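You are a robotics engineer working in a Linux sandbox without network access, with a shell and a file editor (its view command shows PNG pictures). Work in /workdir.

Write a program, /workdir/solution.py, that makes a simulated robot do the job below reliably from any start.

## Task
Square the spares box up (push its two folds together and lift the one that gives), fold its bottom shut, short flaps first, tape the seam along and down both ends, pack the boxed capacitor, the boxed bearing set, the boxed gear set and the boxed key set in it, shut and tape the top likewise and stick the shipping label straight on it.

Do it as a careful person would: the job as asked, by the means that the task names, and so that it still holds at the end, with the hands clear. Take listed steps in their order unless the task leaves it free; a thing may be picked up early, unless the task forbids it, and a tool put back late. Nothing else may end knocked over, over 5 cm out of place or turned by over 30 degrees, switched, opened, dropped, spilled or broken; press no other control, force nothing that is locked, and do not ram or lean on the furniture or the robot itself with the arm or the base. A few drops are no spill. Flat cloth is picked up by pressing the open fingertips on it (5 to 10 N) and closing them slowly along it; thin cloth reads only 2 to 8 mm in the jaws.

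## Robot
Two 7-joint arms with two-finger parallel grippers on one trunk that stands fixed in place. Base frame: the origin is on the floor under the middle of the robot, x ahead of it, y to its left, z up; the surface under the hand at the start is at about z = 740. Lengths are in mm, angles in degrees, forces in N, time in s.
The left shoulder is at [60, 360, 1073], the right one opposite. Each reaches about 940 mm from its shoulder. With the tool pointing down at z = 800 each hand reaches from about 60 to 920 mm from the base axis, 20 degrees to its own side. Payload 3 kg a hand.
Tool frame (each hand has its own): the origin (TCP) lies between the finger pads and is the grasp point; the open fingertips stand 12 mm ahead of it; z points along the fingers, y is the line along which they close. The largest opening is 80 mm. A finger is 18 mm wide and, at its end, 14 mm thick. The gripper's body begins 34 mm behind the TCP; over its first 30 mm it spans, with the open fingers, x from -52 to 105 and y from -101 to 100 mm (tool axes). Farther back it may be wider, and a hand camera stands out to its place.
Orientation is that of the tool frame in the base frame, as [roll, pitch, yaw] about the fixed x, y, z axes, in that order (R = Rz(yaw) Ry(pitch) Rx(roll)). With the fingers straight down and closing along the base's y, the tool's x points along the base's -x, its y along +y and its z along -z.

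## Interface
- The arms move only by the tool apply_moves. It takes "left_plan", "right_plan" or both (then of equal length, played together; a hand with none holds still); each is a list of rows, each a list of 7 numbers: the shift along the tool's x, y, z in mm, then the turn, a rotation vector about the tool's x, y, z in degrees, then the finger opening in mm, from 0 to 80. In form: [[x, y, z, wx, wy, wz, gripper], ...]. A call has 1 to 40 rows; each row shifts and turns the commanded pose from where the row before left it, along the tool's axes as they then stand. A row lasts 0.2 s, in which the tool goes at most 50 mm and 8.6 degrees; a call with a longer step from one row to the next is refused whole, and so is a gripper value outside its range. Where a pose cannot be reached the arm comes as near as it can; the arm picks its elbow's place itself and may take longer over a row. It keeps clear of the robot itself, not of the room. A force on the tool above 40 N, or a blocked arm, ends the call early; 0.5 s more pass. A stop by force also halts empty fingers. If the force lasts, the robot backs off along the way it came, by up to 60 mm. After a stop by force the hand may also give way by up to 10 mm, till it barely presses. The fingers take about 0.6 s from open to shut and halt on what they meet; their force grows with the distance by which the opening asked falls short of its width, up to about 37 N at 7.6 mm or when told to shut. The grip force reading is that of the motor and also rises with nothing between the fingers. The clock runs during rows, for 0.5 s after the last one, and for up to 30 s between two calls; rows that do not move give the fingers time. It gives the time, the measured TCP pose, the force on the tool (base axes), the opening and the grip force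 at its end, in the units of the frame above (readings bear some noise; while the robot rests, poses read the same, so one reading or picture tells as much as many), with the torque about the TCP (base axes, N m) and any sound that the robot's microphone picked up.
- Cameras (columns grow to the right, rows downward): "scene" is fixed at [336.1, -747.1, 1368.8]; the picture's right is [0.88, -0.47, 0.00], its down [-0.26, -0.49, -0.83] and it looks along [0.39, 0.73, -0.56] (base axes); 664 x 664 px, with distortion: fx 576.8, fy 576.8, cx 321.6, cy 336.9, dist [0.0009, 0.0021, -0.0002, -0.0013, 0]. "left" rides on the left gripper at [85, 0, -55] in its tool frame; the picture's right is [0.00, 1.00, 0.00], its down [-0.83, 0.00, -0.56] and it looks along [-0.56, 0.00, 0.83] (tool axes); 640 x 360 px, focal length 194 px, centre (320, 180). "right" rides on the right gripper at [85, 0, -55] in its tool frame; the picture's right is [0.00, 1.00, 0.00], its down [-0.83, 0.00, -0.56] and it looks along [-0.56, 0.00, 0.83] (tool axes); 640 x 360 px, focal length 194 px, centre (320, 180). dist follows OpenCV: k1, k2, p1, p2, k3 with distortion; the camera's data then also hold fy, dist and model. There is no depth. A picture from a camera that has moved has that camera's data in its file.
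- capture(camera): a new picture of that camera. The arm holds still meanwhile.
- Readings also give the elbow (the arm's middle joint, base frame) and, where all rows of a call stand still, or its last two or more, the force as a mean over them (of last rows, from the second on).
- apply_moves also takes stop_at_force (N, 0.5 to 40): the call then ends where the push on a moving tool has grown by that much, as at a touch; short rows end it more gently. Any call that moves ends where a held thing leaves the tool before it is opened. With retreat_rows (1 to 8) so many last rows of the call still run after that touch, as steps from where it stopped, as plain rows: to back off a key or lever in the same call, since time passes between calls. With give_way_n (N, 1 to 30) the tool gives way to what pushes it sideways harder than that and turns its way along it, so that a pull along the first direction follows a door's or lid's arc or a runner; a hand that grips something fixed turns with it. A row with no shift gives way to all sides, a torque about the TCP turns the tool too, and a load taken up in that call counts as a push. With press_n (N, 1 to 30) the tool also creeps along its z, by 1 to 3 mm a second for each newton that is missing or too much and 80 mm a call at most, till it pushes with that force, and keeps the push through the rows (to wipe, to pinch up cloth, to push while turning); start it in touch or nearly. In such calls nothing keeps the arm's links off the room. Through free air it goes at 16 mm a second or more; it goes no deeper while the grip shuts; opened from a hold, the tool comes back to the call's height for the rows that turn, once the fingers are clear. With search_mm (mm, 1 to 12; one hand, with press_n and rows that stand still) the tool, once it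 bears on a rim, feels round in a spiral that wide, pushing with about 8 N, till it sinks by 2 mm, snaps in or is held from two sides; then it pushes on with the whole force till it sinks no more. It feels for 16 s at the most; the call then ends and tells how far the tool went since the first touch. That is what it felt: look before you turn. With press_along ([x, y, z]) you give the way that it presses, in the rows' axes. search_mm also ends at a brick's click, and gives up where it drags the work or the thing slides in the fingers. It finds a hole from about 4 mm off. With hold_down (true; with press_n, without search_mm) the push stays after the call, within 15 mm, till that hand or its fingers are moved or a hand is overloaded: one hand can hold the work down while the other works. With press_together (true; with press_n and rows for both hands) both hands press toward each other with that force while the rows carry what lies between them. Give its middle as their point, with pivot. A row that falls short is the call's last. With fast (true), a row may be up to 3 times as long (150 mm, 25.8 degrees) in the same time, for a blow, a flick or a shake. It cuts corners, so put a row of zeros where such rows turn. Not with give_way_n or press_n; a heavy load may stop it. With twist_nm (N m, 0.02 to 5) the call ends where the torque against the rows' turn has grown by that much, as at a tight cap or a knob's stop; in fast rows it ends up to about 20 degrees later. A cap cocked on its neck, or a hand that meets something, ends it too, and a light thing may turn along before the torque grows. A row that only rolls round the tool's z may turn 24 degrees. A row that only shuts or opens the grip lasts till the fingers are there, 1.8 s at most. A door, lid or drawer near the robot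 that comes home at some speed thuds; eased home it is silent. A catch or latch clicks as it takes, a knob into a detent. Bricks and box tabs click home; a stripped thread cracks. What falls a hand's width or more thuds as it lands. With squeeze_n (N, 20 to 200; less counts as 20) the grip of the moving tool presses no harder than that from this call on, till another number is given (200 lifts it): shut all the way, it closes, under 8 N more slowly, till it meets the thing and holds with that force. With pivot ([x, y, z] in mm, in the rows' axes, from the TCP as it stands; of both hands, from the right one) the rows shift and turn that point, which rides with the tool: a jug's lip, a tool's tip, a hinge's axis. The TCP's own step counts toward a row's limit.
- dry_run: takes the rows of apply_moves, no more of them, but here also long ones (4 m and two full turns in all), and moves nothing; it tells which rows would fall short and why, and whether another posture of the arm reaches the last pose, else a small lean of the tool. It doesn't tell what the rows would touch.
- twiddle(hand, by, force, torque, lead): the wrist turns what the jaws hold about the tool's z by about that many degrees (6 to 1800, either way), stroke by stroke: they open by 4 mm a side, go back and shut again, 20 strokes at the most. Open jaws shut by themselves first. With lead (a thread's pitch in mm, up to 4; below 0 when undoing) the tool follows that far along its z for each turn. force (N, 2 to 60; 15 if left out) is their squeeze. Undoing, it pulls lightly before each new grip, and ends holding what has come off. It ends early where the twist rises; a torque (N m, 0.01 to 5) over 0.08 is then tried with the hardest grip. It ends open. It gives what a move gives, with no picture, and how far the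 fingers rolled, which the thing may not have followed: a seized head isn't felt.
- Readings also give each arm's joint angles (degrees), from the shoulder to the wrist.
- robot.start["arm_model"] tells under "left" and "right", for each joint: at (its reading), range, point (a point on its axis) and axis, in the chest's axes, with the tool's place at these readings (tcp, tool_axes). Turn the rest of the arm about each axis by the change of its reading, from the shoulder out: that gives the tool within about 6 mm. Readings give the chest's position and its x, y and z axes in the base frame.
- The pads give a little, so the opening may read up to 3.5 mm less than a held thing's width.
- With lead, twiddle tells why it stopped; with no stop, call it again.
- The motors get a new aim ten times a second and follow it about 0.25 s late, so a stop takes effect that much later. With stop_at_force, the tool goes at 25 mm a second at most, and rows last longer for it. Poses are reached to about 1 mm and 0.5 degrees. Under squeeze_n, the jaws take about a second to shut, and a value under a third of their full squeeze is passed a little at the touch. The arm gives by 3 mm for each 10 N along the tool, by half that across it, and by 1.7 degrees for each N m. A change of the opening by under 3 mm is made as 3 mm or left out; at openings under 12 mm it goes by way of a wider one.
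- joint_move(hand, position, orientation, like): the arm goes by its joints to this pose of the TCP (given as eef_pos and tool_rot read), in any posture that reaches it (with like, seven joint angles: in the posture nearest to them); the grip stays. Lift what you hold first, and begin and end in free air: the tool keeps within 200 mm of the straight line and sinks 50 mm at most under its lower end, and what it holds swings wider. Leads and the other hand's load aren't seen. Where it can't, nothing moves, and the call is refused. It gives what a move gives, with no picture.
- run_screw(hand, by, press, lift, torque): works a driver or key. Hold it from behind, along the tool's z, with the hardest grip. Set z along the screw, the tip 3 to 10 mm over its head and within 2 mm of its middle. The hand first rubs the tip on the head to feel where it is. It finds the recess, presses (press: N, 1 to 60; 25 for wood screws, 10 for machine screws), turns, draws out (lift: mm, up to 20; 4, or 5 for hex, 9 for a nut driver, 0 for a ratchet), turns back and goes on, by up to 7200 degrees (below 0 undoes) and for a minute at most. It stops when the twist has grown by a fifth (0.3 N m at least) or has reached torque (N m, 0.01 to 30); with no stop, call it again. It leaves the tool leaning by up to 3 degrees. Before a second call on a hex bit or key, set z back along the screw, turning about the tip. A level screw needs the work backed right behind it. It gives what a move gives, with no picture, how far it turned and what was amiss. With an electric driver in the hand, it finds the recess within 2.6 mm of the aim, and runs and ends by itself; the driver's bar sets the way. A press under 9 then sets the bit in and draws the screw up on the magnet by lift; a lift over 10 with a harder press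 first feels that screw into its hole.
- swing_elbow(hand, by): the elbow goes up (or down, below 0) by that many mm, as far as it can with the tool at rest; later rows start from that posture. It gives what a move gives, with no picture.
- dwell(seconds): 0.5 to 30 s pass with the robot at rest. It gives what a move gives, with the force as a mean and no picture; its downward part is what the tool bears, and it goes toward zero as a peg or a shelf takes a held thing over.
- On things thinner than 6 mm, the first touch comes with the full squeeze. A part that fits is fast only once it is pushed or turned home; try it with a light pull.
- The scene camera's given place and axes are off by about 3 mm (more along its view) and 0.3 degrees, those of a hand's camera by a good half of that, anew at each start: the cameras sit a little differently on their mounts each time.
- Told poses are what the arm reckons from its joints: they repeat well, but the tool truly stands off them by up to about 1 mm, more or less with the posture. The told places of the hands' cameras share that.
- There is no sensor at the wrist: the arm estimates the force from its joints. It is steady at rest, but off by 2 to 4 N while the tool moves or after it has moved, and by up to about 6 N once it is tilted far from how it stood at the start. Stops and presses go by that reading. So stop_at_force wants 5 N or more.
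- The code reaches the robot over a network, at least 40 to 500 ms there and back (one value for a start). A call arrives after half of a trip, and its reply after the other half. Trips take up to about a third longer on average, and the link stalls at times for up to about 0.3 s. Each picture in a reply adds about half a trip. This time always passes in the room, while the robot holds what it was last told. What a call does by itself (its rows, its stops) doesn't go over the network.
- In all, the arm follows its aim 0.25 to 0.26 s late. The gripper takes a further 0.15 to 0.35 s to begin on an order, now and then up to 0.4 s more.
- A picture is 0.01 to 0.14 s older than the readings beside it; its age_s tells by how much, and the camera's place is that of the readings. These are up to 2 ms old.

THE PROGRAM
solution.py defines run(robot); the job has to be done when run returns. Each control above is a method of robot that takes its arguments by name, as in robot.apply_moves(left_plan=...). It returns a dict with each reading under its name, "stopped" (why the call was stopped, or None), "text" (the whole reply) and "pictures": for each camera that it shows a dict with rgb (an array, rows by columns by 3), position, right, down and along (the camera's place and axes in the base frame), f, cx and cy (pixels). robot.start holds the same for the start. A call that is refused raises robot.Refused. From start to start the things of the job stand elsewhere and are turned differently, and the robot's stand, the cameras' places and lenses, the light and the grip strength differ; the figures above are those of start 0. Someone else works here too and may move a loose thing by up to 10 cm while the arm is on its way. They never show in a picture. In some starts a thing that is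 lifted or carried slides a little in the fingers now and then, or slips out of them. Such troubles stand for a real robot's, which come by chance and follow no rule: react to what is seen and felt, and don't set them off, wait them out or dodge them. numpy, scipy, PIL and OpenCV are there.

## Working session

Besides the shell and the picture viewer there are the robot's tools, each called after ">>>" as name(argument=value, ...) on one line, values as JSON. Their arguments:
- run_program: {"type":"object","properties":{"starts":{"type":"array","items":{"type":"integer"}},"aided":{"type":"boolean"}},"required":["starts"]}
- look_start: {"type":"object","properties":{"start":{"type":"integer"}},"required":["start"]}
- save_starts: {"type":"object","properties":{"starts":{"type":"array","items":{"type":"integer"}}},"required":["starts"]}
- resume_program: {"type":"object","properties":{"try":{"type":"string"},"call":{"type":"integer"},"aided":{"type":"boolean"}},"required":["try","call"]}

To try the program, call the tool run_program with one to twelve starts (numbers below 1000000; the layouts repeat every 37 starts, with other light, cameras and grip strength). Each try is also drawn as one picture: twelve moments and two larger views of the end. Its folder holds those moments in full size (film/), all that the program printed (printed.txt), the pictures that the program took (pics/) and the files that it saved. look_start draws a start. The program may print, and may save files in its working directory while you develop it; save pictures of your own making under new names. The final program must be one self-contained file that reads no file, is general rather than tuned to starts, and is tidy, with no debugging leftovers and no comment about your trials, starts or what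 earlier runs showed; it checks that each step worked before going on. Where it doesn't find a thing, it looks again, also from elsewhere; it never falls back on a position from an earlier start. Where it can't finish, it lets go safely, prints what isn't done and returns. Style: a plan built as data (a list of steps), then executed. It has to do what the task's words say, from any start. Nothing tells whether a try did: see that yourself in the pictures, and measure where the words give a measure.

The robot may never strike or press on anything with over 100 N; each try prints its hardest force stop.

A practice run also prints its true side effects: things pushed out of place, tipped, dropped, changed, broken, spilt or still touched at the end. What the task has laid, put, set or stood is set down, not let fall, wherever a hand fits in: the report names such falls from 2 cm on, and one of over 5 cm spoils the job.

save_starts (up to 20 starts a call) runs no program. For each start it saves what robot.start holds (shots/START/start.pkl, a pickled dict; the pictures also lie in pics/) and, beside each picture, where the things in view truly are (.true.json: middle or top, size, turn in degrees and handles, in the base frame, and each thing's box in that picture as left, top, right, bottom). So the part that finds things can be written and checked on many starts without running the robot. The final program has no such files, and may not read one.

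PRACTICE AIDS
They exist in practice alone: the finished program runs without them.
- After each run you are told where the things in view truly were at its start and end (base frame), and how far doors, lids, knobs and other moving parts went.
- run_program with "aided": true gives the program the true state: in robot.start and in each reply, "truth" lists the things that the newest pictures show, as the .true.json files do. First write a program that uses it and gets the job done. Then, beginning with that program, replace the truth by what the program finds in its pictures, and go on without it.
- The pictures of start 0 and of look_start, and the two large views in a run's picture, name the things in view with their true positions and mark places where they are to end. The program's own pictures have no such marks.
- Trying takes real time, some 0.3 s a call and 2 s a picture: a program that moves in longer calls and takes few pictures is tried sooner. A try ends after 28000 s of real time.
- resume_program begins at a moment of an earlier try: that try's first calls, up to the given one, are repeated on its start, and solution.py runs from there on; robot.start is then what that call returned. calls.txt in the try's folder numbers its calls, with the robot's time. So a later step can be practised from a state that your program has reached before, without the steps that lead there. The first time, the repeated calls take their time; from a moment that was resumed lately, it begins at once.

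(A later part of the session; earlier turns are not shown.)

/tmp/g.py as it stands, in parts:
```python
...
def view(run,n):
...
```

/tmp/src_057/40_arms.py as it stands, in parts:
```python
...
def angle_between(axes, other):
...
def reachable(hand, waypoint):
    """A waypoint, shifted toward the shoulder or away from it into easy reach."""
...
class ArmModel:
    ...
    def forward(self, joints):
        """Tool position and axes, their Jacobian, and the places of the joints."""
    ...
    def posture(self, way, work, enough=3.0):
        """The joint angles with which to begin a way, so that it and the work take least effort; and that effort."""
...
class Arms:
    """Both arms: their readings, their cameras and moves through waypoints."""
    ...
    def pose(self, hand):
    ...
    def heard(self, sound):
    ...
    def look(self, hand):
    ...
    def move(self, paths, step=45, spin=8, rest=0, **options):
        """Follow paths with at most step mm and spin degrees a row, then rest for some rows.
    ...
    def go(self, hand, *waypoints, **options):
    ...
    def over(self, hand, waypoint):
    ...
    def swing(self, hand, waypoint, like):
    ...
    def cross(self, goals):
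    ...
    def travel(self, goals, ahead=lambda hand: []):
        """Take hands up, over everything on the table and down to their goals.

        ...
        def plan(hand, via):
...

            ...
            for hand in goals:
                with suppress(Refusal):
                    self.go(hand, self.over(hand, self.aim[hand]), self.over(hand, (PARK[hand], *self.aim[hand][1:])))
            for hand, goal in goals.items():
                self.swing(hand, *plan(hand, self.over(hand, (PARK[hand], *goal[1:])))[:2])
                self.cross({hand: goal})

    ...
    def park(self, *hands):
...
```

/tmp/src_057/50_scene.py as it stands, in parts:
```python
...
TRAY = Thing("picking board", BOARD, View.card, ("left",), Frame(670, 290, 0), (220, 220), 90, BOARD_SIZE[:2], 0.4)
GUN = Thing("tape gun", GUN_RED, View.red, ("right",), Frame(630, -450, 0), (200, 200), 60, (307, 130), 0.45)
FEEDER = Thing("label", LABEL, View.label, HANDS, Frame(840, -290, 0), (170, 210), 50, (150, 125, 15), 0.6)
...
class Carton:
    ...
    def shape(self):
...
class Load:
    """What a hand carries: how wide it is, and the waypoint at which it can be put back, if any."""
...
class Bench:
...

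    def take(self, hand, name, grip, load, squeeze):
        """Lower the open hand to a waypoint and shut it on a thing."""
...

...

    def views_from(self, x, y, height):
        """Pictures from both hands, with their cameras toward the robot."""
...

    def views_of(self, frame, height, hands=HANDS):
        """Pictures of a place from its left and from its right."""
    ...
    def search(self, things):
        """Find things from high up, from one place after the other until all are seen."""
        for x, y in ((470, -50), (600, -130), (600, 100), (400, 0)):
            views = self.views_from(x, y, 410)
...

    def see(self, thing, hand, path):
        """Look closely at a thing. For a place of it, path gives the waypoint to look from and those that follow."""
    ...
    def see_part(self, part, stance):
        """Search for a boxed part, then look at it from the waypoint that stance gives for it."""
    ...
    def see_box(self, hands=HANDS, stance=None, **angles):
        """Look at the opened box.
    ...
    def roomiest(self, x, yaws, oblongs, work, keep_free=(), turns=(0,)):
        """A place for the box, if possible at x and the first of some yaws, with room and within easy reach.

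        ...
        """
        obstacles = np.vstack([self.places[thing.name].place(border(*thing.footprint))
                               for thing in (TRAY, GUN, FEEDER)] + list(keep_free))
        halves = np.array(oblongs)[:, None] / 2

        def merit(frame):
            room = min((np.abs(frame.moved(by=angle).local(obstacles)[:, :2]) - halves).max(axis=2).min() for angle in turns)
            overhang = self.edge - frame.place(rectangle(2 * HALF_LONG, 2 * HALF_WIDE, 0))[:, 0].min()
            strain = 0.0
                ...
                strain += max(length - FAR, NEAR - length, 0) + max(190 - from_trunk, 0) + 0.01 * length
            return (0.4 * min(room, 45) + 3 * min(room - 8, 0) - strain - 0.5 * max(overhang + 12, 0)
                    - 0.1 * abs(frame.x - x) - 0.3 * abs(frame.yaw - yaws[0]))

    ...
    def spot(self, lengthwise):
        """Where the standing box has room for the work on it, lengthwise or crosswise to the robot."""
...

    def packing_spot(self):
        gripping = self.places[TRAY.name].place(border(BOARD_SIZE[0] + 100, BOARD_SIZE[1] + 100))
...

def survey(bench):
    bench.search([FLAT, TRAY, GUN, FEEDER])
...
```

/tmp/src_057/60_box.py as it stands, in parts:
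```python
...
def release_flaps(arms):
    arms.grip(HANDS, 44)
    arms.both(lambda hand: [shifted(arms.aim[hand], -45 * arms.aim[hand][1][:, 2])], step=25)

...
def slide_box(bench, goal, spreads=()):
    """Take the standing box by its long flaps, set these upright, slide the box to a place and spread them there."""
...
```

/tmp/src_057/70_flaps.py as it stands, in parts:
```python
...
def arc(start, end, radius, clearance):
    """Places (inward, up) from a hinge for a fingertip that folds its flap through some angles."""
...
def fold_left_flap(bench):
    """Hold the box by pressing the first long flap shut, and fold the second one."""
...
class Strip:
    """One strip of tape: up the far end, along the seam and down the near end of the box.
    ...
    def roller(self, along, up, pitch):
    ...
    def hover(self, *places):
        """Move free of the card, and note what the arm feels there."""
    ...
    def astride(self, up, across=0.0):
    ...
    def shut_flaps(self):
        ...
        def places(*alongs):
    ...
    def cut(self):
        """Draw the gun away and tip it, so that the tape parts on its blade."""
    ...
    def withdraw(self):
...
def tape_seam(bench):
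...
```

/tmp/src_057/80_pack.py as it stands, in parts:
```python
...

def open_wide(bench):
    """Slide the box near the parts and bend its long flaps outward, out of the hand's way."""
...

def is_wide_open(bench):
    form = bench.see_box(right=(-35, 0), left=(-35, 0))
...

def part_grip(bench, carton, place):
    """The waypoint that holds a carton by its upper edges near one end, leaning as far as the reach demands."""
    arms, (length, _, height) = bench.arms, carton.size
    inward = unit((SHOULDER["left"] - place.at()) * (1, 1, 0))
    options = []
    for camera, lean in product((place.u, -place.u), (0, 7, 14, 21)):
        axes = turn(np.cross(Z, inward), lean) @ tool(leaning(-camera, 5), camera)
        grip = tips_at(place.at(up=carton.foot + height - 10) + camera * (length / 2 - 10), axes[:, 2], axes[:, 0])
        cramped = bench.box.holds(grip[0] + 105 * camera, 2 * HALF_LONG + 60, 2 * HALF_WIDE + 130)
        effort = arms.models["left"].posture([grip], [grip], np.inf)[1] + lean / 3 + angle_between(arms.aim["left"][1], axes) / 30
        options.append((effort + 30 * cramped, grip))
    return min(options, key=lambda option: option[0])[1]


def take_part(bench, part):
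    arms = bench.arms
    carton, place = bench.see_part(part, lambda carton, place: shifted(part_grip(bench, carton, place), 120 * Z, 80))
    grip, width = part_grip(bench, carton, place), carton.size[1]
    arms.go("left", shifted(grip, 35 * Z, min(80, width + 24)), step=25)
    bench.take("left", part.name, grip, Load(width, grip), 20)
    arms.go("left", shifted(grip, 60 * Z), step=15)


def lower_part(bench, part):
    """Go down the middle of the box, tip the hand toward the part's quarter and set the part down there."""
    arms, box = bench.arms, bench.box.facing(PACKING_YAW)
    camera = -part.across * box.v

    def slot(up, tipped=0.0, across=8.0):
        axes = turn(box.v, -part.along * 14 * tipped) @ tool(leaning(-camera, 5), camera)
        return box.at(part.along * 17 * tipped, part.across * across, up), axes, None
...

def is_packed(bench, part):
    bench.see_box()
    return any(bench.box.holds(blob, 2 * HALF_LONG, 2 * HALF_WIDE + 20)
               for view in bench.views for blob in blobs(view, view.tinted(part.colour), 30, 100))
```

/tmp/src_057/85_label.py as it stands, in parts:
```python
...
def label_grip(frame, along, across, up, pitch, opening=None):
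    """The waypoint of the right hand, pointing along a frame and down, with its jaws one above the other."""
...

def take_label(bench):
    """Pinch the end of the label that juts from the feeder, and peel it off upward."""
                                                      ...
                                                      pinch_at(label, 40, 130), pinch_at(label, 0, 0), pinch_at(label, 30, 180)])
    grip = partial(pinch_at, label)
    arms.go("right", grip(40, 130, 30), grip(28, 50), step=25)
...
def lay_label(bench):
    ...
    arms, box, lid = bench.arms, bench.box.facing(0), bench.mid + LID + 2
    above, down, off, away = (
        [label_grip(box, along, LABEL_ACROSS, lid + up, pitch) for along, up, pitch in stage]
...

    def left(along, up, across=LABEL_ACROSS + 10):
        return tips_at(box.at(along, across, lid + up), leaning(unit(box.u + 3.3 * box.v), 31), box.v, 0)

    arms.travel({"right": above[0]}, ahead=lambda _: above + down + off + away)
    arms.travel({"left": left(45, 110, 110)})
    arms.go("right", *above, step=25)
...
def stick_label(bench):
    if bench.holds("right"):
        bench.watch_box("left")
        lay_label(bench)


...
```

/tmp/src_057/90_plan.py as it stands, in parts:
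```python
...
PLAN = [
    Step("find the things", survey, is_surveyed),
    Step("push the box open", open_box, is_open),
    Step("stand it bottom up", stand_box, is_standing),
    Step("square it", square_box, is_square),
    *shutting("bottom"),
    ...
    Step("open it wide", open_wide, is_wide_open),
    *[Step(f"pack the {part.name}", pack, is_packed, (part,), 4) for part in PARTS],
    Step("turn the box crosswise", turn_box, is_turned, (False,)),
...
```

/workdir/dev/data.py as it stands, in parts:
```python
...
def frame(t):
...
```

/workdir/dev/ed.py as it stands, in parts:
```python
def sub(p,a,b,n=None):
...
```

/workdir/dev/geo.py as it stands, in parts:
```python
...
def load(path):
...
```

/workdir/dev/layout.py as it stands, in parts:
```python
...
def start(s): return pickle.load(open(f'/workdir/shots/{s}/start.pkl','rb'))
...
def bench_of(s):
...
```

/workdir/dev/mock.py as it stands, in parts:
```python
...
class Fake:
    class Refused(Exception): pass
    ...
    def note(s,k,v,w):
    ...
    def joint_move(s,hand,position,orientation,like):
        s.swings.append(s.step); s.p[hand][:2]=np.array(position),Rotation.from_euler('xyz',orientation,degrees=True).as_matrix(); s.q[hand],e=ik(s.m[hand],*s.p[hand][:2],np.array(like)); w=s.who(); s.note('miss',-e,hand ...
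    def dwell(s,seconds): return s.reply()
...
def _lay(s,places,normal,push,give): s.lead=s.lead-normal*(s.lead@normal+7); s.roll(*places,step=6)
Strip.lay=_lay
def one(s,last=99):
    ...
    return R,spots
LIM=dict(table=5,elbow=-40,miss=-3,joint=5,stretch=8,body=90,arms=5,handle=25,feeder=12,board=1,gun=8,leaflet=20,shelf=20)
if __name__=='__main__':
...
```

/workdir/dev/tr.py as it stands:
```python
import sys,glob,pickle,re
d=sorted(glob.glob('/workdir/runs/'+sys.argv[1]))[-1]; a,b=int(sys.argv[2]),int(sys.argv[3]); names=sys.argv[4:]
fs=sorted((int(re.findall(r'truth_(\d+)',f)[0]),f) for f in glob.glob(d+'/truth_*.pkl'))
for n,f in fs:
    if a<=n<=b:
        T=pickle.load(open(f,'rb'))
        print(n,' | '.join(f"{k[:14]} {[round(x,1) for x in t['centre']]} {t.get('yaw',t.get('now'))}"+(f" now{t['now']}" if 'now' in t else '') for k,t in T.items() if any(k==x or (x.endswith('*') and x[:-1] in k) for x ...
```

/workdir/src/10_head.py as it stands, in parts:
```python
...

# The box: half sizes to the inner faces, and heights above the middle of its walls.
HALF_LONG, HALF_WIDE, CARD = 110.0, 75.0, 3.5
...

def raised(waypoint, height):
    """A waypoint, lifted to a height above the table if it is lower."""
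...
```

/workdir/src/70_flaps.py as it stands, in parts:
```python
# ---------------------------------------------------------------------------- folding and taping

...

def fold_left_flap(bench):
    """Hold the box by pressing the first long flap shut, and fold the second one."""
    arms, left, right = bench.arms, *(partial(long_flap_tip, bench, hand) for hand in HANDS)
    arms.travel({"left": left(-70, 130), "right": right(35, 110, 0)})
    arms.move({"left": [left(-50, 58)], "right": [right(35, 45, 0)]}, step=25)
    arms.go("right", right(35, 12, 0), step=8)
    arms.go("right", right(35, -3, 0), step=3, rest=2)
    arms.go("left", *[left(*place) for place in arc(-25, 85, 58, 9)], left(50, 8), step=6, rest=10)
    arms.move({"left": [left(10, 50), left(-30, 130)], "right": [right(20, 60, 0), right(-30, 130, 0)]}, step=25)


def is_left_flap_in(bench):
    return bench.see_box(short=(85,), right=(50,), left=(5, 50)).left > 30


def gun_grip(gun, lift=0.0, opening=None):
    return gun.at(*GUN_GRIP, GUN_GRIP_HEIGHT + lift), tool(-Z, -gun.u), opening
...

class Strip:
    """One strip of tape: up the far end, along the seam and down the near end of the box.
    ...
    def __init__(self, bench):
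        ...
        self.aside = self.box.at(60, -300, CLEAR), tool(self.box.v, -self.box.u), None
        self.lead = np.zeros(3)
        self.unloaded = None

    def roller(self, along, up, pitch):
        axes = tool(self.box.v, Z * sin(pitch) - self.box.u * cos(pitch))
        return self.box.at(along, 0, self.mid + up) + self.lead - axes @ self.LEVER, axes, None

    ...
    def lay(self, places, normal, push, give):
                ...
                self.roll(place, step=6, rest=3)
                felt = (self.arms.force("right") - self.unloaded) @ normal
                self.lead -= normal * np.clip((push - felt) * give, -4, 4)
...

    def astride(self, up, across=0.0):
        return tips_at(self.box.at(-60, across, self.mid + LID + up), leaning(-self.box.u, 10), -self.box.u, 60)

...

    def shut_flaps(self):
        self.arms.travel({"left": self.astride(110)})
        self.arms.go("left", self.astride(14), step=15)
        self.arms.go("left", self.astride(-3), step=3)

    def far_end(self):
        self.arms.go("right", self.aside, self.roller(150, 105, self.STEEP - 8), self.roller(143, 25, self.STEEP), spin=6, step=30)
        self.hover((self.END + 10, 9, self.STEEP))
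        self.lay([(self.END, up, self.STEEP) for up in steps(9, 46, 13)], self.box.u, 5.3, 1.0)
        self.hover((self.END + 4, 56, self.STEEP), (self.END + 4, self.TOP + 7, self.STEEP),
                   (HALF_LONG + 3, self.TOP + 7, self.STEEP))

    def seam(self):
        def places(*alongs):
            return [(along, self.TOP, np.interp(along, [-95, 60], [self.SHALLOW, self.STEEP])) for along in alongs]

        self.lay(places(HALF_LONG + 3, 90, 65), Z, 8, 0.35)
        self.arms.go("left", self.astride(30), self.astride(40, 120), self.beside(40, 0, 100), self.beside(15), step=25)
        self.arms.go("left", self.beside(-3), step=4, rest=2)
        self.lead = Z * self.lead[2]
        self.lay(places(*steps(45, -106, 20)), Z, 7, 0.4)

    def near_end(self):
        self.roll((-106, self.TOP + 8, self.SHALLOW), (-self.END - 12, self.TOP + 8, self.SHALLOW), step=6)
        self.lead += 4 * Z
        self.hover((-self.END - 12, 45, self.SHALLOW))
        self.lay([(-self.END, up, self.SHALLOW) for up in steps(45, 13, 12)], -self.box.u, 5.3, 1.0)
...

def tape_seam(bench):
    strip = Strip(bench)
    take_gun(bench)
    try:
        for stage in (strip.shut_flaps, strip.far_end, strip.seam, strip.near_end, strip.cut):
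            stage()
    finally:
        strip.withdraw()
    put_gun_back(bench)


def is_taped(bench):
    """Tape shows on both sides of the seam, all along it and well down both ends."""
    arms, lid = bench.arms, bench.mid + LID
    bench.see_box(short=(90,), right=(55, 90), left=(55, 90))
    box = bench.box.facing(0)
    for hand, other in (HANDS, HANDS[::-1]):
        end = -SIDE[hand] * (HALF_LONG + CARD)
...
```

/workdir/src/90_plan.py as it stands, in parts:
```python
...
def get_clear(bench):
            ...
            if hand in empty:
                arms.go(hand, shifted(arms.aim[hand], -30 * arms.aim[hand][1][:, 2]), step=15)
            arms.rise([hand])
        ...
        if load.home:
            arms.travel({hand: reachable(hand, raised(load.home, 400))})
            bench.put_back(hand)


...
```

View /workdir/v/a.png

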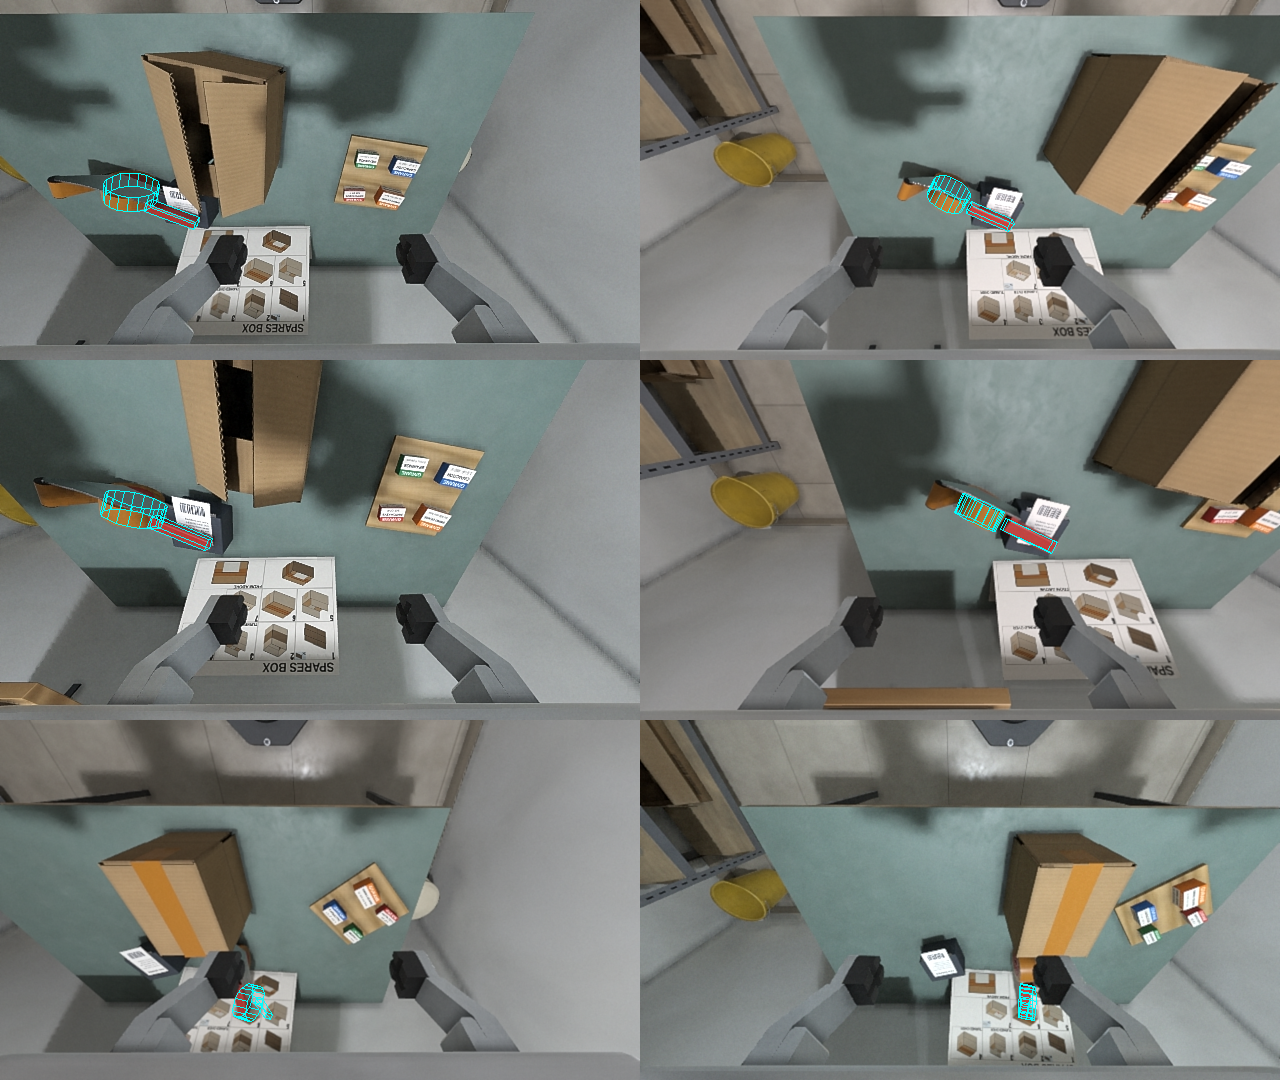

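```bash
cd /workdir && PYTHONPATH=dev python3 - <<'E'
from ed import *
# ---- arms
sub('40_arms.py','''                self.swing(hand, *plan(hand, self.over(hand, (PARK[hand], *goal[1:])))[:2])
''','''                with suppress(Refusal):
                    self.swing(hand, *plan(hand, self.over(hand, (PARK[hand], *goal[1:])))[:2])
''')
sub('10_head.py','''# The box: half''','''# The hand as balls: their middles in the tool frame, and their radii.
HAND = np.array([(0, -42, 0, 12), (0, 42, 0, 12), (0, -82, -54, 22), (0, 82, -54, 22), (0, -82, -88, 22), (0, 82, -88, 22),
                 (88, 0, -62, 19), (-37, 0, -60, 18), (0, 0, -140, 46), (0, 0, -200, 50)])
FOREARM = 55.0

# The box: half''')
sub('10_head.py','''
# The hand as balls''','''LOOKOUTS = ((470, -50), (600, -130), (600, 100), (400, 0))

# The hand as balls''')
sub('50_scene.py','for x, y in ((470, -50), (600, -130), (600, 100), (400, 0)):','for x, y in LOOKOUTS:')
# ---- bench
cut('50_scene.py','    def take(self','    def views_from','''    def clearance(self, hand, waypoint, joints):
        """How far a hand at a waypoint and its forearm stay from the standing box."""
        forearm = np.linspace(*self.arms.models[hand].forward(joints)[3][3:5], 5)
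        balls = self.box.local(np.vstack([waypoint[0] + HAND[:, :3] @ waypoint[1].T, forearm]))
        corners = np.vstack(self.stance.shape(self.form))
        beyond = np.maximum(np.maximum(balls - corners.max(axis=0), corners.min(axis=0) - balls), 0)
        return (np.linalg.norm(beyond, axis=1) - np.r_[HAND[:, 3], np.full(5, FOREARM)]).min()

    def easiest(self, hand, options):
        """Of some (waypoint, cost), the waypoint that suits the arm and spares the box best, and its clearance."""
        rated = []
        for waypoint, cost in options:
            joints, effort = self.arms.models[hand].posture([waypoint], [waypoint], np.inf)
            clearance = self.clearance(hand, waypoint, joints)
            rated.append((effort + cost + max(0, 15 - clearance), waypoint, clearance))
        return min(rated, key=lambda option: option[0])[1:]

    def take(self, hand, name, way, load, squeeze):
        """Lead the open hand through some waypoints and shut it on a thing."""
        if self.arms.go(hand, *way, step=5, stop_at_force=9):
            raise Trouble(f"the hand met the {name} instead of taking it")
        self.arms.grip([hand], 0, squeeze_n=squeeze)
        self.loads[hand] = load
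        if not self.holds(hand):
            raise Trouble(f"the hand missed the {name}")

    def release(self, hand, gap):
        self.arms.grip([hand], min(80, self.loads[hand].width + gap), squeeze_n=200)
        del self.loads[hand]

    def put_back(self, hand):
        """Set what a hand carries down where it belongs, and draw the hand clear."""
        arms, home = self.arms, self.loads[hand].home
        arms.go(hand, shifted(home, 150 * Z), spin=6, step=35)
        arms.go(hand, shifted(home, 25 * Z), step=20)
        arms.go(hand, shifted(home, -4 * Z), step=3, stop_at_force=8)
        self.release(hand, 30)
        arms.go(hand, backed(home, 70), step=20)

    def carry_back(self, hand):
        home = self.loads[hand].home
        self.arms.travel({hand: reachable(hand, raised(home, 400))}, ahead=lambda _: [home])
        self.put_back(hand)

''')
sub('10_head.py','''def raised(waypoint''','''def backed(waypoint, by, opening=None):
    """A waypoint, drawn back along the fingers."""
    return shifted(waypoint, -by * waypoint[1][:, 2], opening)


def raised(waypoint''')
sub('60_box.py','[shifted(arms.aim[hand], -45 * arms.aim[hand][1][:, 2])]','[backed(arms.aim[hand], 45)]')
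sub('90_plan.py','shifted(arms.aim[hand], -30 * arms.aim[hand][1][:, 2])','backed(arms.aim[hand], 30)')
sub('90_plan.py','''            arms.travel({hand: reachable(hand, raised(load.home, 400))})
            bench.put_back(hand)
''','''            bench.carry_back(hand)
''')
# ---- split the flaps file
s=open('/workdir/src/70_flaps.py').read()
i=s.index('def gun_grip('); j=s.index('class Strip:')
open('/workdir/src/70_flaps.py','w').write(s[:i].replace('folding and taping','folding'))
open('/workdir/src/75_tape.py','w').write('''# ---------------------------------------------------------------------------- taping

def gun_grip(gun, lift=0.0, ahead=0.0, opening=None):
    return gun.at(GUN_GRIP[0] + ahead, GUN_GRIP[1], GUN_MID - 2 + lift), tool(-Z, -gun.u), opening


def resting_place(bench, gun):
    """Where the gun goes after use: where it lay, or just beside that if the hand needs the room for the label."""
    feeder = bench.places[FEEDER.name]
    along, across, _ = feeder.local(gun.at(*GUN_HUB))
    shift = np.clip(across + 95, 0, bench.gun_leeway) * (along > -280)
    bench.gun_leeway -= shift
    return Frame(*(gun.at() - shift * feeder.v)[:2], gun.yaw)


def take_gun(bench):
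    """Grip the handle right behind the roll, where the gun's weight twists it least."""
    gun = bench.see(GUN, "right", lambda gun: [gun_grip(gun, 130, 20, 80), gun_grip(gun)])
    bench.gun_home = bench.gun_home or resting_place(bench, gun)
    bench.arms.go("right", gun_grip(gun, 55, -8, 56), step=25)
    bench.take("right", GUN.name, [gun_grip(gun, 0, -8), gun_grip(gun, 0, 1)],
               Load(GUN_HANDLE_WIDTH, gun_grip(bench.gun_home)), 200)


def handle_tilt(arms):
    """The angle at which the held gun's handle rises toward the camera, told by how wide it looks."""
    view, (position, axes), row = arms.look("right"), arms.pose("right"), 195
    width = sum(np.minimum.accumulate(half).sum() for half in np.split(np.roll(view.red()[row] > 0.5, 0), 2))
    ray = view.axes[2] + view.axes[1] * (row - view.centre[1]) / view.focal
    x, _, z = (view.eye + ray * GUN_HANDLE_WIDTH * view.focal / max(width, 1) - position) @ axes
    return 1.13 * np.degrees(np.arctan2(-z, x))


def match_gun(views, near):
    """Quality, place and tumble of the gun that fits some views best, near a point."""
    evidence, guesses = [(view, view.gun()) for view in views], []
    for roll, pitch, yaw in product((0, 90, 180, -90), (-10, 15, 45), (0, 90, 180, 270)):
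        tumble = Tumble(roll, pitch)
        guesses.append((*fit(evidence, tumble.shape, Frame(*near[:2], yaw).moved(60), (110, 110), 45, 14), tumble))
    found = []
    for place, _, tumble in sorted(guesses, key=lambda guess: -guess[1])[:6]:
        place, angles, quality = refine(evidence, lambda *angles: Tumble(*angles).shape, place, astuple(tumble), 7)
        tumble = Tumble(*angles)
        found.append((quality * fit(evidence, tumble.shape, place, (0, 0), 0, 2)[1], place, tumble))
    return max(found, key=lambda option: option[0])


def find_fallen_gun(bench):
    """Search the table for the gun's red, and look at that from two sides."""
    def reds(view):
        return [blob for blob in blobs(view, view.red(), 50, 900)
                if -30 < blob[0] - bench.edge < 700 and -680 < blob[1] < 200 and not bench.box.holds(blob, 200, 130)]

    for x, y in LOOKOUTS:
        for blob in reds(bench.views_from(x, y, 410)["right"])[:1]:
            views = bench.views_of(Frame(*blob[:2], 0), 350)
            quality, place, tumble = match_gun(views, (reds(views[1]) + [blob])[0])
            if quality > 0.25:
                return place, tumble
    raise Trouble("the tape gun is not to be seen")


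def right_gun(bench, place, tumble):
    """Take the fallen gun by its handle and set it down at its place, a quarter turn nearer to its proper side."""
    nose, left, top = (turn(Z, place.yaw) @ tumble.axes).T
    handle = place.place(tumble.place((-62 if left[2] > 0.5 else -42, GUN_GRIP[1], GUN_MID)))
    inward, options = unit((SHOULDER["right"] - handle) * (1, 1, 0)), []
    for lean in (0, 15, 30):
        fingers = leaning(inward, lean)
        options.append(((handle, tool(fingers - nose * (fingers @ nose), -nose), None), lean / 3))
    grip, _ = bench.easiest("right", options)
    quarter = round(np.degrees(np.arctan2(-grip[1][:, 2] @ left, -grip[1][:, 2] @ top)) / 90) % 4
    tilt, height = ((0, GUN_MID), (-38, 52), (78, 94), (38, 80))[quarter]
    home = bench.gun_home
    lay = home.at(-45, GUN_GRIP[1], height), turn(home.u, tilt) @ tool(-Z, -home.u), None
    bench.arms.travel({"left": parked("left"), "right": backed(grip, 70, 64)})
    bench.take("right", GUN.name, [grip], Load((GUN_HANDLE_WIDTH, GUN_HANDLE_HEIGHT)[quarter % 2], lay), 200)
    bench.arms.go("right", reachable("right", shifted(grip, 120 * Z)), step=15)
    bench.carry_back("right")


def return_gun(bench):
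    """If the gun has left the hand on its way, fetch it and lay it on its side again."""
    for _ in range(5):
        if not bench.gun_home:
            return
        place, tumble = find_fallen_gun(bench)
        gun = place.moved(-GUN_HUB[0], -GUN_HUB[1]).facing(bench.gun_home.yaw, 360)
        if tumble.axes[2, 2] > cos(20) and gun.distance(bench.gun_home) < 30 and abs(gun.yaw - bench.gun_home.yaw) < 15:
            bench.places[GUN.name], bench.gun_home = gun, None
        else:
            right_gun(bench, place, tumble)
    if bench.gun_home:
        raise Trouble("the tape gun does not come to lie on its side")


def is_gun_back(bench):
    return bench.gun_home is None


'''+s[j:])
sub('75_tape.py','''np.split(np.roll(view.red()[row] > 0.5, 0), 2))''','''(red[320:], red[319::-1]))''')
sub('75_tape.py','''    width = sum(np.minimum''','''    red = view.red()[row] > 0.5
    width = sum(np.minimum''')
sub('75_tape.py','''        self.lead = np.zeros(3)
        self.unloaded = None
''','''        self.lead, self.droop = np.zeros(3), 0.0
        self.unloaded, self.started = None, False
''')
sub('75_tape.py','''+ self.lead - axes @ self.LEVER, axes, None''','''+ self.lead - axes @ self.LEVER, axes @ turn(Y, -self.droop), None''')
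sub('75_tape.py','''                felt = (self.arms''','''                self.started |= self.arms.heard("rip")
                felt = (self.arms''')
cut('75_tape.py','    def shut_flaps','    def seam','''    def shut_flaps(self):
        self.arms.travel({"left": self.astride(110, opening=78)})
        self.arms.go("left", self.astride(28), step=15)
        self.arms.go("left", self.astride(14, opening=60), step=5)
        self.arms.go("left", self.astride(-3), step=3)

    def bring_gun(self):
        """Take the gun to the far end, and make up for what its nose has sunk in the jaws by then."""
        arms = self.arms
        level = handle_tilt(arms)
        arms.go("right", shifted(arms.aim["right"], 150 * Z), step=15)
        arms.go("right", self.aside, self.roller(150, 105, self.STEEP - 8), spin=6, step=30)
        self.droop = handle_tilt(arms) - level
        if abs(self.droop) > 22:
            raise Trouble("the tape gun has turned in the hand")
        self.roll((150, 105, self.STEEP - 8), (143, 25, self.STEEP), spin=6, step=30)

    def far_end(self):
        self.hover((self.END + 10, 9, self.STEEP))
        self.lay([(self.END, up, self.STEEP) for up in steps(9, 46, 13)], self.box.u, 5.3, 1.0)
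        self.hover((self.END + 4, 56, self.STEEP), (self.END + 4, self.TOP + 7, self.STEEP),
                   (HALF_LONG + 3, self.TOP + 7, self.STEEP))
        if not self.started:
            raise Trouble("the tape does not take")

''')
sub('75_tape.py','''    def astride(self, up, across=0.0):''','''    def astride(self, up, across=0.0, opening=None):''')
sub('75_tape.py','''leaning(-self.box.u, 10), -self.box.u, 60)''','''leaning(-self.box.u, 10), -self.box.u, opening)''')
cut('75_tape.py','def tape_seam','def is_taped','''def tape_seam(bench):
    if bench.gun_home:
        return_gun(bench)
        bench.see_box()
    strip = Strip(bench)
    strip.shut_flaps()
    take_gun(bench)
    try:
        for stage in (strip.bring_gun, strip.far_end, strip.seam, strip.near_end, strip.cut):
            stage()
    finally:
        strip.withdraw()
    bench.put_back("right")
    bench.places[GUN.name], bench.gun_home = bench.gun_home, None


''')
# ---- second long flap
cut('70_flaps.py','def fold_left_flap','def is_left_flap_in','''def fold_left_flap(bench):
    """Back the box with the left hand, hold it by pressing the first long flap shut, and fold the second one."""
    arms, left, right = bench.arms, *(partial(long_flap_tip, bench, hand) for hand in HANDS)
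    arms.travel({"left": left(-70, 130), "right": right(35, 110, 0)})
    arms.move({"left": [left(-50, 58), left(-25, 15)], "right": [right(35, 80, 0), right(35, 60, 0)]}, step=25)
    arms.go("left", left(-12, 8), step=6)
    arms.go("right", right(35, 12, 0), step=8)
    arms.go("right", right(35, -3, 0), step=3, rest=2)
    arms.go("left", left(-25, 30), *[left(*place) for place in arc(-10, 85, 58, 9)], left(50, 8), step=6, rest=10)
    arms.move({"left": [left(10, 50), left(-30, 130)], "right": [right(20, 60, 0), right(-30, 130, 0)]}, step=25)


''')
sub('70_flaps.py','left=(5, 50)).left > 30','left=(5, 28, 50)).left > 37')
E
dev/log.sh 057_start21 70 92 | cut -c1-170; python3 dev/tr.py 057_start21 70 92 'spares box' 'bottom flap*' | cut -c1-330
```

```text
70 t154.3 slide_box:1163<turn_box:1174<outcome:1639 | l [638.2 -82.6 986.9] F[-1.8 0.2 1.6] w3.2 | r [486 -251.6 987.7] F[1.4 1.2 0.7] w2.9
71 t158.6 slide_box:1164<turn_box:1174<outcome:1639 | l [550.1 -88.1 986.9] F[-1.4 0.7 -0.8] w3.2 | r [720.4 -241.5 987.5] F[-2.4 -0.6 -1.3] w2.9
72 t160.4 grip:667<release_flaps:1132<slide_box:1170 | l [550.2 -88.1 986.9] F[-1 1.1 -0.8] w43.6 | r [720.6 -241.8 987.2] F[0.7 -1.7 -1.9] w43.6
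73 t161.4 release_flaps:1133<slide_box:1170<turn_box:1174 | l [550.3 -88.1 1031.8] F[-0.6 -2 -0.2] w43.6 | r [720.7 -241.7 1032.5] F[-1.2 -0.4 -2.8] w43.6
74 t164.8 cross:694<travel:716<peer:734 | l [610 -40.1 1110.3] F[-0.2 -1 -0.6] w79.9 | r [610.2 -289.7 1110.1] F[0.3 -0.5 -0.3] w79.6
75 t164.8 capture look:616<peer:735<views_of:826 left
76 t164.8 capture look:616<peer:735<views_of:826 right
== 6 fold the first long bottom flap
77 t168.9 cross:694<travel:716<fold_right_flap:1246 | l [635.2 -119.4 1038.1] F[-1.3 -0.2 1.4] w79.9 | r [635 -322.1 1053.9] F[1.4 1.5 -0.8] w49.7
78 t170.3 fold_right_flap:1247<outcome:1639 | l [634.9 -118 968.1] F[-1 0.7 0.1] w79.9 | r [632.9 -301.2 981.3] F[0.2 0.4 -1.7] w49.7
79 t172.2 fold_right_flap:1248<outcome:1639 | l [635.2 -118.4 920.2] F[0.8 0.1 2.4] w79.9 | r [632.9 -301.4 981.4] F[0.1 -0.3 -1.8] w49.7
80 t173.8 fold_right_flap:1249<outcome:1639 | l [635.5 -118.4 905.6] F[0.8 0.3 6.7] w79.9 | r [632.9 -301.5 981.4] F[-0.3 -0.2 -2 ] w49.7
81 t180.3 fold_right_flap:1250<outcome:1639 | l [635.5 -117.5 905.1] F[0.6 0.7 5.9] w79.6 | r [634.2 -193.9 939.6] F[1.7 -2 5.7] w49.7
82 t182.1 fold_right_flap:1251<outcome:1639 | l [634.1 -118 1037.9] F[0 0.4 -0.3] w79.9 | r [634.5 -193.7 939.1] F[1.9 -1.4 5.3] w49.7
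83 t184.1 fold_right_flap:1252<outcome:1639 | l [634.5 -118 1038.2] F[0.6 -1 -0.2] w79.9 | r [633.4 -281.1 1052.7] F[1.4 1.7 -1.2] w49.7
84 t186.4 cross:694<travel:716<peer:734 | l [609.7 -41.3 1109.8] F[-1.8 -0.3 -0.6] w79.9 | r [608.9 -291.6 1109.5] F[-0.1 0.3 -0.1] w79.6
85 t186.4 capture look:616<peer:735<views_of:826 left
86 t186.4 capture look:616<peer:735<views_of:826 right
== 7 fold the second long bottom flap
87 t189.3 cross:694<travel:716<fold_left_flap:1262 | l [630.7 -9.4 1053.2] F[-0.2 -0.2 0.6] w50.0 | r [632 -204.1 1038.2] F[-0.7 0.2 -1 ] w49.7
88 t190.8 fold_left_flap:1263<outcome:1639 | l [630.9 -30 981.4] F[-0.4 -1.4 0.5] w50.0 | r [631.9 -205.3 973.5] F[-1.2 -0.2 -0.6] w49.7
89 t192.3 fold_left_flap:1264<outcome:1639 | l [630.8 -30 981.5] F[-0.5 -1.4 0.6] w50.0 | r [631.8 -205.2 940.2] F[-1.7 0.8 2.8] w49.7
90 t194.3 fold_left_flap:1265<outcome:1639 | l [630.8 -29.6 981.7] F[0.2 0.7 1.3] w50.0 | r [632.4 -205.9 928.1] F[0.9 -1.8 6.7] w49.7
91 t202.9 fold_left_flap:1266<outcome:1639 | l [631.3 -130.8 944.7] F[-4.2 0.1 26.2] w50.0 | r [631.4 -205.1 925.6] F[-0.3 -1.1 -0.5] w49.7
92 t204.8 fold_left_flap:1267<outcome:1639 | l [631.7 -49.9 1052.8] F[-0.4 -0.2 -0.2] w50.0 | r [632.6 -270.2 1057.6] F[0.3 -0.4 -1.9] w49.7
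75 spares box [634.0, -241.0, 866.0] 0.0 | back bottom fl [632.0, -88.0, 955.0] 0.1 now0.1 | front bottom f [634.0, -241.0, 955.0] -0.1 now-0.1 | left bottom fl [557.0, -164.0, 927.0] 68.5 now68.5 | right bottom f [709.0, -165.0, 927.0] 68.5 now68.5
76 spares box [634.0, -241.0, 866.0] 0.0 | back bottom fl [632.0, -88.0, 955.0] 0.1 now0.1 | front bottom f [634.0, -241.0, 955.0] -0.1 now-0.1 | left bottom fl [557.0, -164.0, 927.0] 68.5 now68.5 | right bottom f [709.0, -165.0, 927.0] 68.5 now68.5
85 spares box [632.0, -240.0, 866.0] 1.0 | back bottom fl [629.0, -87.0, 955.0] 1.1 now1.1 | front bottom f [631.0, -214.0, 945.0] 42.1 now42.1 | left bottom fl [557.0, -163.0, 916.0] 86.0 now86.0 | right bottom f [704.0, -162.0, 916.0] 86.4 now86.4
86 spares box [632.0, -240.0, 866.0] 1.0 | back bottom fl [629.0, -87.0, 955.0] 1.1 now1.1 | front bottom f [631.0, -214.0, 945.0] 42.1 now42.1 | left bottom fl [557.0, -163.0, 916.0] 86.0 now86.0 | right bottom f [704.0, -162.0, 916.0] 86.4 now86.4
```

```bash
cd /workdir && PYTHONPATH=dev python3 - <<'E'
from ed import *
cut('80_pack.py','def open_wide','def is_wide_open','''def open_wide(bench, stray=None):
    """Slide the box near the parts, clear of a stray one, and bend its long flaps outward, out of the hand's way."""
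    slide_box(bench, bench.packing_spot(stray), spreads=(62, 38))


''')
cut('80_pack.py','def part_grip','def lower_part','''def part_grip(bench, carton, place):
    """The waypoint that holds a carton by its upper edges near one end, and its clearance from the box."""
    (length, _, height), inward = carton.size, unit((SHOULDER["left"] - place.at()) * (1, 1, 0))
    options = []
    for camera, lean in product((place.u, -place.u), (0, 7, 14, 21)):
        axes = turn(np.cross(Z, inward), lean) @ tool(leaning(-camera, 5), camera)
        grip = tips_at(place.at(up=carton.foot + height - 10) + camera * (length / 2 - 10), axes[:, 2], axes[:, 0])
        options.append((grip, lean / 3 + angle_between(bench.arms.aim["left"][1], axes) / 30))
    return bench.easiest("left", options)


def approach_part(bench, carton, place):
    """The waypoint from which to look at a carton. If the box is in the way, it is first slid aside."""
    if part_grip(bench, carton, place)[1] < 0:
        open_wide(bench, place)
        is_wide_open(bench)
        bench.arms.park("right")
    return shifted(part_grip(bench, carton, place)[0], 120 * Z, 80)


def take_part(bench, part):
    arms = bench.arms
    carton, place = bench.see_part(part, partial(approach_part, bench))
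    grip, width = part_grip(bench, carton, place)[0], carton.size[1]
    arms.go("left", shifted(grip, 35 * Z, min(80, width + 24)), step=25)
    bench.take("left", part.name, [grip], Load(width, grip), 20)
    arms.go("left", shifted(grip, 60 * Z), step=15)


''')
cut('80_pack.py','def is_packed',None,'''def is_packed(bench, part):
    """The part's colour shows on the box's floor, seen through its opening."""
    bench.see_box()
    return any(bench.box.holds(view.points(view.pixels(blob), np.array([[30], [bench.mid + LID]])), 2 * HALF_LONG, 2 * HALF_WIDE + 10)
               for view in bench.views for blob in blobs(view, view.tinted(part.colour), 30, 100))


''')
cut('50_scene.py','        obstacles = np.vstack([self.places','        halves =','''        things = np.vstack([self.places[thing.name].place(border(*thing.footprint)) for thing in (TRAY, GUN, FEEDER)])
        obstacles = np.vstack([things, *keep_free])
''')
cut('50_scene.py','            room = min((np.abs','            overhang =','''            rooms = np.min([(np.abs(frame.moved(by=angle).local(obstacles)[:, :2]) - halves).max(axis=2).min(axis=0)
                            for angle in turns], axis=0)
            room, collision = rooms.min(), -min(rooms[:len(things)].min(), 0)
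''')
sub('50_scene.py','''3 * min(room - 8, 0) - strain - 0.5 * max(overhang + 12, 0)
                    - 0.1''','''3 * min(room - 8, 0) - 3 * collision - strain
                    - 0.5 * max(overhang + 12, 0) - 0.1''')
cut('50_scene.py','    def packing_spot','def survey','''    def packing_spot(self, stray):
        gripping = [self.places[TRAY.name].place(border(BOARD_SIZE[0] + 100, BOARD_SIZE[1] + 100))]
        if stray:
            gripping += [stray.place(disc((0, 0), radius, 0)) for radius in (60, 170)]
        return self.roomiest(560, [PACKING_YAW], [(227, 170)], [("left", (17, -16, 55), (-1, 0, -4))], gripping)


''')
sub('90_plan.py','(part,), 4)','(part,), 5)')
# label
cut('85_label.py','def take_label','    grip = partial','''def laying(bench):
    """Stages of the right hand's way: to above the lid, down to it, off the label and away."""
    box, lid = bench.box.facing(0), bench.mid + LID + 2
    stages = ([(-20, 170, 70), (-7, 150, 42), (-7, 105, 42)],
              [(-7, 88, 42), (-9, 78, 42), (-22, 65, 42), (-32, 50, 45), (-38, 35, 48)],
              [(-47, 42, 48), (-64, 56, 48)],
              [(-110, 110, 48), (-130, 150, 48)])
    return [[label_grip(box, along, LABEL_ACROSS, lid + up, pitch) for along, up, pitch in stage] for stage in stages]


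def take_label(bench):
    """Pinch the end of the label that juts from the feeder, and peel it off upward."""
    arms = bench.arms
    arms.park("left")
    arms.headroom = 255

    def pinch_at(label, back, up, opening=None):
        return label_grip(label, 9 - LABEL_LONG / 2 - back, 0, LABEL_HEIGHT + up, 34, opening)

    def path(label):
        return [label_grip(label, -90, 0, LABEL_HEIGHT + 130, 50, 80), pinch_at(label, 40, 130), pinch_at(label, 0, 0),
                pinch_at(label, 30, 180), label_grip(label, -110, 0, 270, 70), *sum(laying(bench), [])]

    label = bench.see(FEEDER, "right", path)
''')
cut('85_label.py','    above, down, off, away = (','    def left(','''    above, down, off, away = laying(bench)

''')
sub('85_label.py','''    arms.travel({"right": above[0]}, ahead=lambda _: above + down + off + away)
''','''    arms.go("right", label_grip(bench.places[FEEDER.name], -110, 0, 270, 70), above[0], step=30)
''')
sub('85_label.py','''    bench.see_box()
    box, shape''','''    if bench.holds("right"):
        return False
    bench.see_box()
    box, shape''')
E
dev/build.sh dev; cat > /tmp/p.py <<'E'
import re
s=open('/workdir/dev/mock.py').read()
s=s.replace("        s.swings.append(s.step);","        if s.b.loads.get(hand,Load(0)).width==1: raise s.Refused('label')\n        s.swings.append(s.step);")
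s=s.replace("Strip.lay=_lay","Strip.lay=lambda s,*a:(_lay(s,*a),setattr(s,'started',True)); handle_tilt=lambda a:0\n_ow=open_wide\ndef open_wide(b,stray=None):\n    b.arms.robot.note('slide',-1,'slide'); _ow(b,stray); b.form=replace(b.form,left=-35,right=-35)\n_pg=part_grip\ndef part_grip(b,*a):\n    r=_pg(b,*a); b.arms.robot.note('clear',r[1],'grip'); return r")
s=s.replace("LIM=dict(","LIM=dict(slide=0,clear=15,")
open('/workdir/dev/mock.py','w').write(s)
E
python3 /tmp/p.py; nproc; OMP_NUM_THREADS=1 timeout 570 python3 dev/mock.py 2>&1 | tail -70 | cut -c1-150
```

```text
2
board 1 l:open_box n1 0@21
body 2 l:swing<travel n1 60@23
body 2 l:travel<stand_box n1 83@3
body 24 r:lay_label<stick_label n2 -8@23 13@0
clear 12 grip n3 -6@14 1@14 12@33
feeder 10 r:turn_over n1 3@13
gun 1 r:open_box hand n3 0@13 3@18 5@34
gun 10 r:turn_over hand n1 8@18
joint 8 r:near_end<tape_seam q4 n1 4@18
joint 23 r:take_label q5 n1 2@13
joint 23 r:take_label q6 n5 0@4 0@9 1@14 3@35 4@6
joint 23 r:take_label q7 n2 0@0 0@23
miss 23 r:take_label n2 -12@23 -8@4
shelf 8 r:bring_gun<tape_seam n4 -4@13 11@9 11@21 17@34
shelf 21 r:bring_gun<tape_seam n1 -2@13
slide 12 slide n1 -1@14
stretch 12 l:take<take_part n3 5@14 7@14 7@35
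stretch 24 l:lay_label<stick_label n1 5@31
```

```bash
cd /workdir && cat > dev/mlabel.py <<'E'
"""label steps only: mlabel.py [t] [starts]"""
import sys; sys.path.insert(0,'/workdir/dev'); import mock; from mock import *
TR='t' in sys.argv
def lab(s):
    R=Fake(start(s)); b=mock.B=R.b=bench_of(s); b.arms=Arms(R); R.step=R.i=22
    b.stance,b.form=UPRIGHT,Form(90,90,90,90); b.box=b.spot(True); b.places['tape gun']=resting_place(b,b.places['tape gun']); b.arms.park('left','right')
    if TR:
        print('start',s,'feeder',np.round(astuple(b.places['label'])),'box',astuple(b.box))
        for name in('apply_moves','joint_move'):
            def mk(f,name):
                def apply_moves(*a,**k):
                    q=R.q['right'].copy(); r=f(*a,**k)
                    if np.abs(q-R.q['right']).max()>.1: print(' ',name[0],np.round(R.p['right'][0]).astype(int),np.round(R.q['right']).astype(int),round(np.linalg.norm(R.m['right'].forward(R.q['right'])[0]-R.p['right'][0])))
                    return r
                return apply_moves
            setattr(R,name,mk(getattr(R,name),name))
    R.rec={}
    for i in(23,24): R.step=R.i=i; PLAN[i].action(b)
    return s,[(i,k,round(v),w[:14]+w[-3:]) for (i,k),(v,w) in R.rec.items() if v<{**LIM,'body':100}[k]]
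if __name__=='__main__':
    from multiprocessing import Pool
    ss=[int(a) for a in sys.argv[1:] if a!='t'] or range(37)
    for s,r in (map(lab,ss) if TR else Pool(2).map(lab,ss,1)):
        if r: print(s,r)
E
time OMP_NUM_THREADS=1 python3 dev/mlabel.py; OMP_NUM_THREADS=1 python3 dev/mlabel.py t 23 4 14
```

```text
0 [(23, 'joint', 0, 'r:take_label<l q7'), (24, 'body', 13, 'r:lay_label<stbel')]
4 [(23, 'miss', -8, 'r:take_label<llab'), (23, 'joint', 0, 'r:take_label<l q6')]
6 [(23, 'joint', 4, 'r:take_label<l q6')]
7 [(24, 'arms', 1, 'lay_label<sticbel')]
9 [(23, 'joint', 0, 'r:take_label<l q6')]
13 [(23, 'joint', 2, 'r:take_label<l q5')]
14 [(23, 'joint', 1, 'r:take_label<l q6')]
23 [(23, 'miss', -12, 'r:take_label<llab'), (23, 'joint', 0, 'r:take_label<l q7'), (24, 'body', -8, 'r:lay_label<stbel')]
31 [(24, 'stretch', 4, 'l:lay_label<stbel')]
35 [(23, 'joint', 2, 'r:take_label<l q6')]
start 23 feeder [ 760. -425.   11.] box (np.int64(620), -75, 0)
  j [ 672 -512  995] [  43   20  -58  124   83   29 -180] 0
  a [ 672 -442  945] [  45   24  -52  125   97   24 -187] 0
  a [ 685 -440  865] [  53   50  -62  126  142   50 -209] 0
  a [ 713 -434  815] [  50   62  -59  119  149   52 -206] 0
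  a [ 713 -434  832] [  52   61  -61  120  147   52 -204] 0
  a [ 713 -434  885] [  57   57  -67  122  141   52 -199] 0
  a [ 683 -440  995] [  69   49  -84  130  127   51 -192] 0
  a [ 600 -107 1017] [ 107   65  -94  121   72   61 -106] 0
  a [ 613 -107  952] [ 110   75  -80  127  109   28 -122] 0
  a [ 582 -107  882] [ 110   73  -72  129  111   27 -123] 0
  a [ 556 -107  903] [ 115   69  -74  134  108   26 -122] 0
  a [ 490 -107  997] [ 136   61  -91  147   86   25 -108] 0
  j [ 470 -510 1100] [   1  -22  -19  136   -8   65 -104] 0
  a [ 470 -440 1100] [  4 -25 -13 139  -6  65 -96] 0
23 [(23, 'miss', -12, 'r:take_label<llab'), (23, 'joint', 0, 'r:take_label<l q7'), (24, 'body', -8, 'r:lay_label<stbel')]
start 4 feeder [ 817. -300.   18.] box (np.int64(590), 60, 0)
  j [ 731 -398  995] [ -45   22   44  123   17    4 -133] 0
  a [ 731 -328  945] [ -29   27   34  124   14   -5 -125] 0
  a [ 745 -323  865] [ -40   54   46  121    3  -32 -136] 0
  a [ 771 -315  815] [ -35   63   43  111    1  -32 -137] 0
  a [ 771 -315  832] [ -35   60   43  113    2  -32 -137] 0
  a [ 771 -315  885] [ -37   52   45  116    6  -29 -135] 0
  a [ 743 -324  995] [ -47   35   54  126    8  -21 -129] 0
  a [ 570   28 1017] [ 18  14  22 115 -28  40 -32] 0
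  a [583  28 952] [ 31  19   8 119 -89  29  25] 0
  a [552  28 882] [ 31  24   9 120 -91  28  29] 0
  a [526  28 903] [ 32  19  10 125 -88  29  28] 0
  a [460  28 997] [ 33   1  14 136 -70  32  15] 0
  a [ 470 -440 1100] [ 29 -30 -36 138 -18  68 -86] 0
4 [(23, 'miss', -8, 'r:take_label<llab'), (23, 'joint', 0, 'r:take_label<l q6')]
start 14 feeder [ 889. -390.    0.] box (np.float64(625.0), -120, 0)
  a [ 799 -390  945] [   0   32    0  109   22   -1 -112] 0
  a [ 813 -390  865] [ -19   52   24  105   13  -31 -119] 0
  a [ 841 -390  815] [ -17   62   22   93   12  -30 -119] 0
  a [ 841 -390  832] [ -16   59   22   95   13  -29 -119] 0
  a [ 841 -390  885] [ -16   51   21   99   16  -26 -119] 0
  a [ 811 -390  995] [ -17   33   21  111   20  -20 -118] 0
  a [ 605 -152 1017] [ 46   3 -25 130 -13  29 -58] 0
  a [ 618 -152  952] [  52   15  -36  125 -116    7   45] 0
  a [ 587 -152  882] [  49   21  -31  126 -125    6   56] 0
  a [ 561 -152  903] [  54   15  -35  132 -119    7   49] 0
  a [ 495 -152  997] [ 61 -14 -38 150 -91  22  13] 0
  j [ 470 -510 1100] [   1  -22  -19  136   -8   65 -104] 0
  a [ 470 -440 1100] [  3 -25 -13 139  -6  65 -96] 0
14 [(23, 'joint', 1, 'r:take_label<l q6')]
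real	0m42.623s
user	1m23.114s
sys	0m0.297s
```

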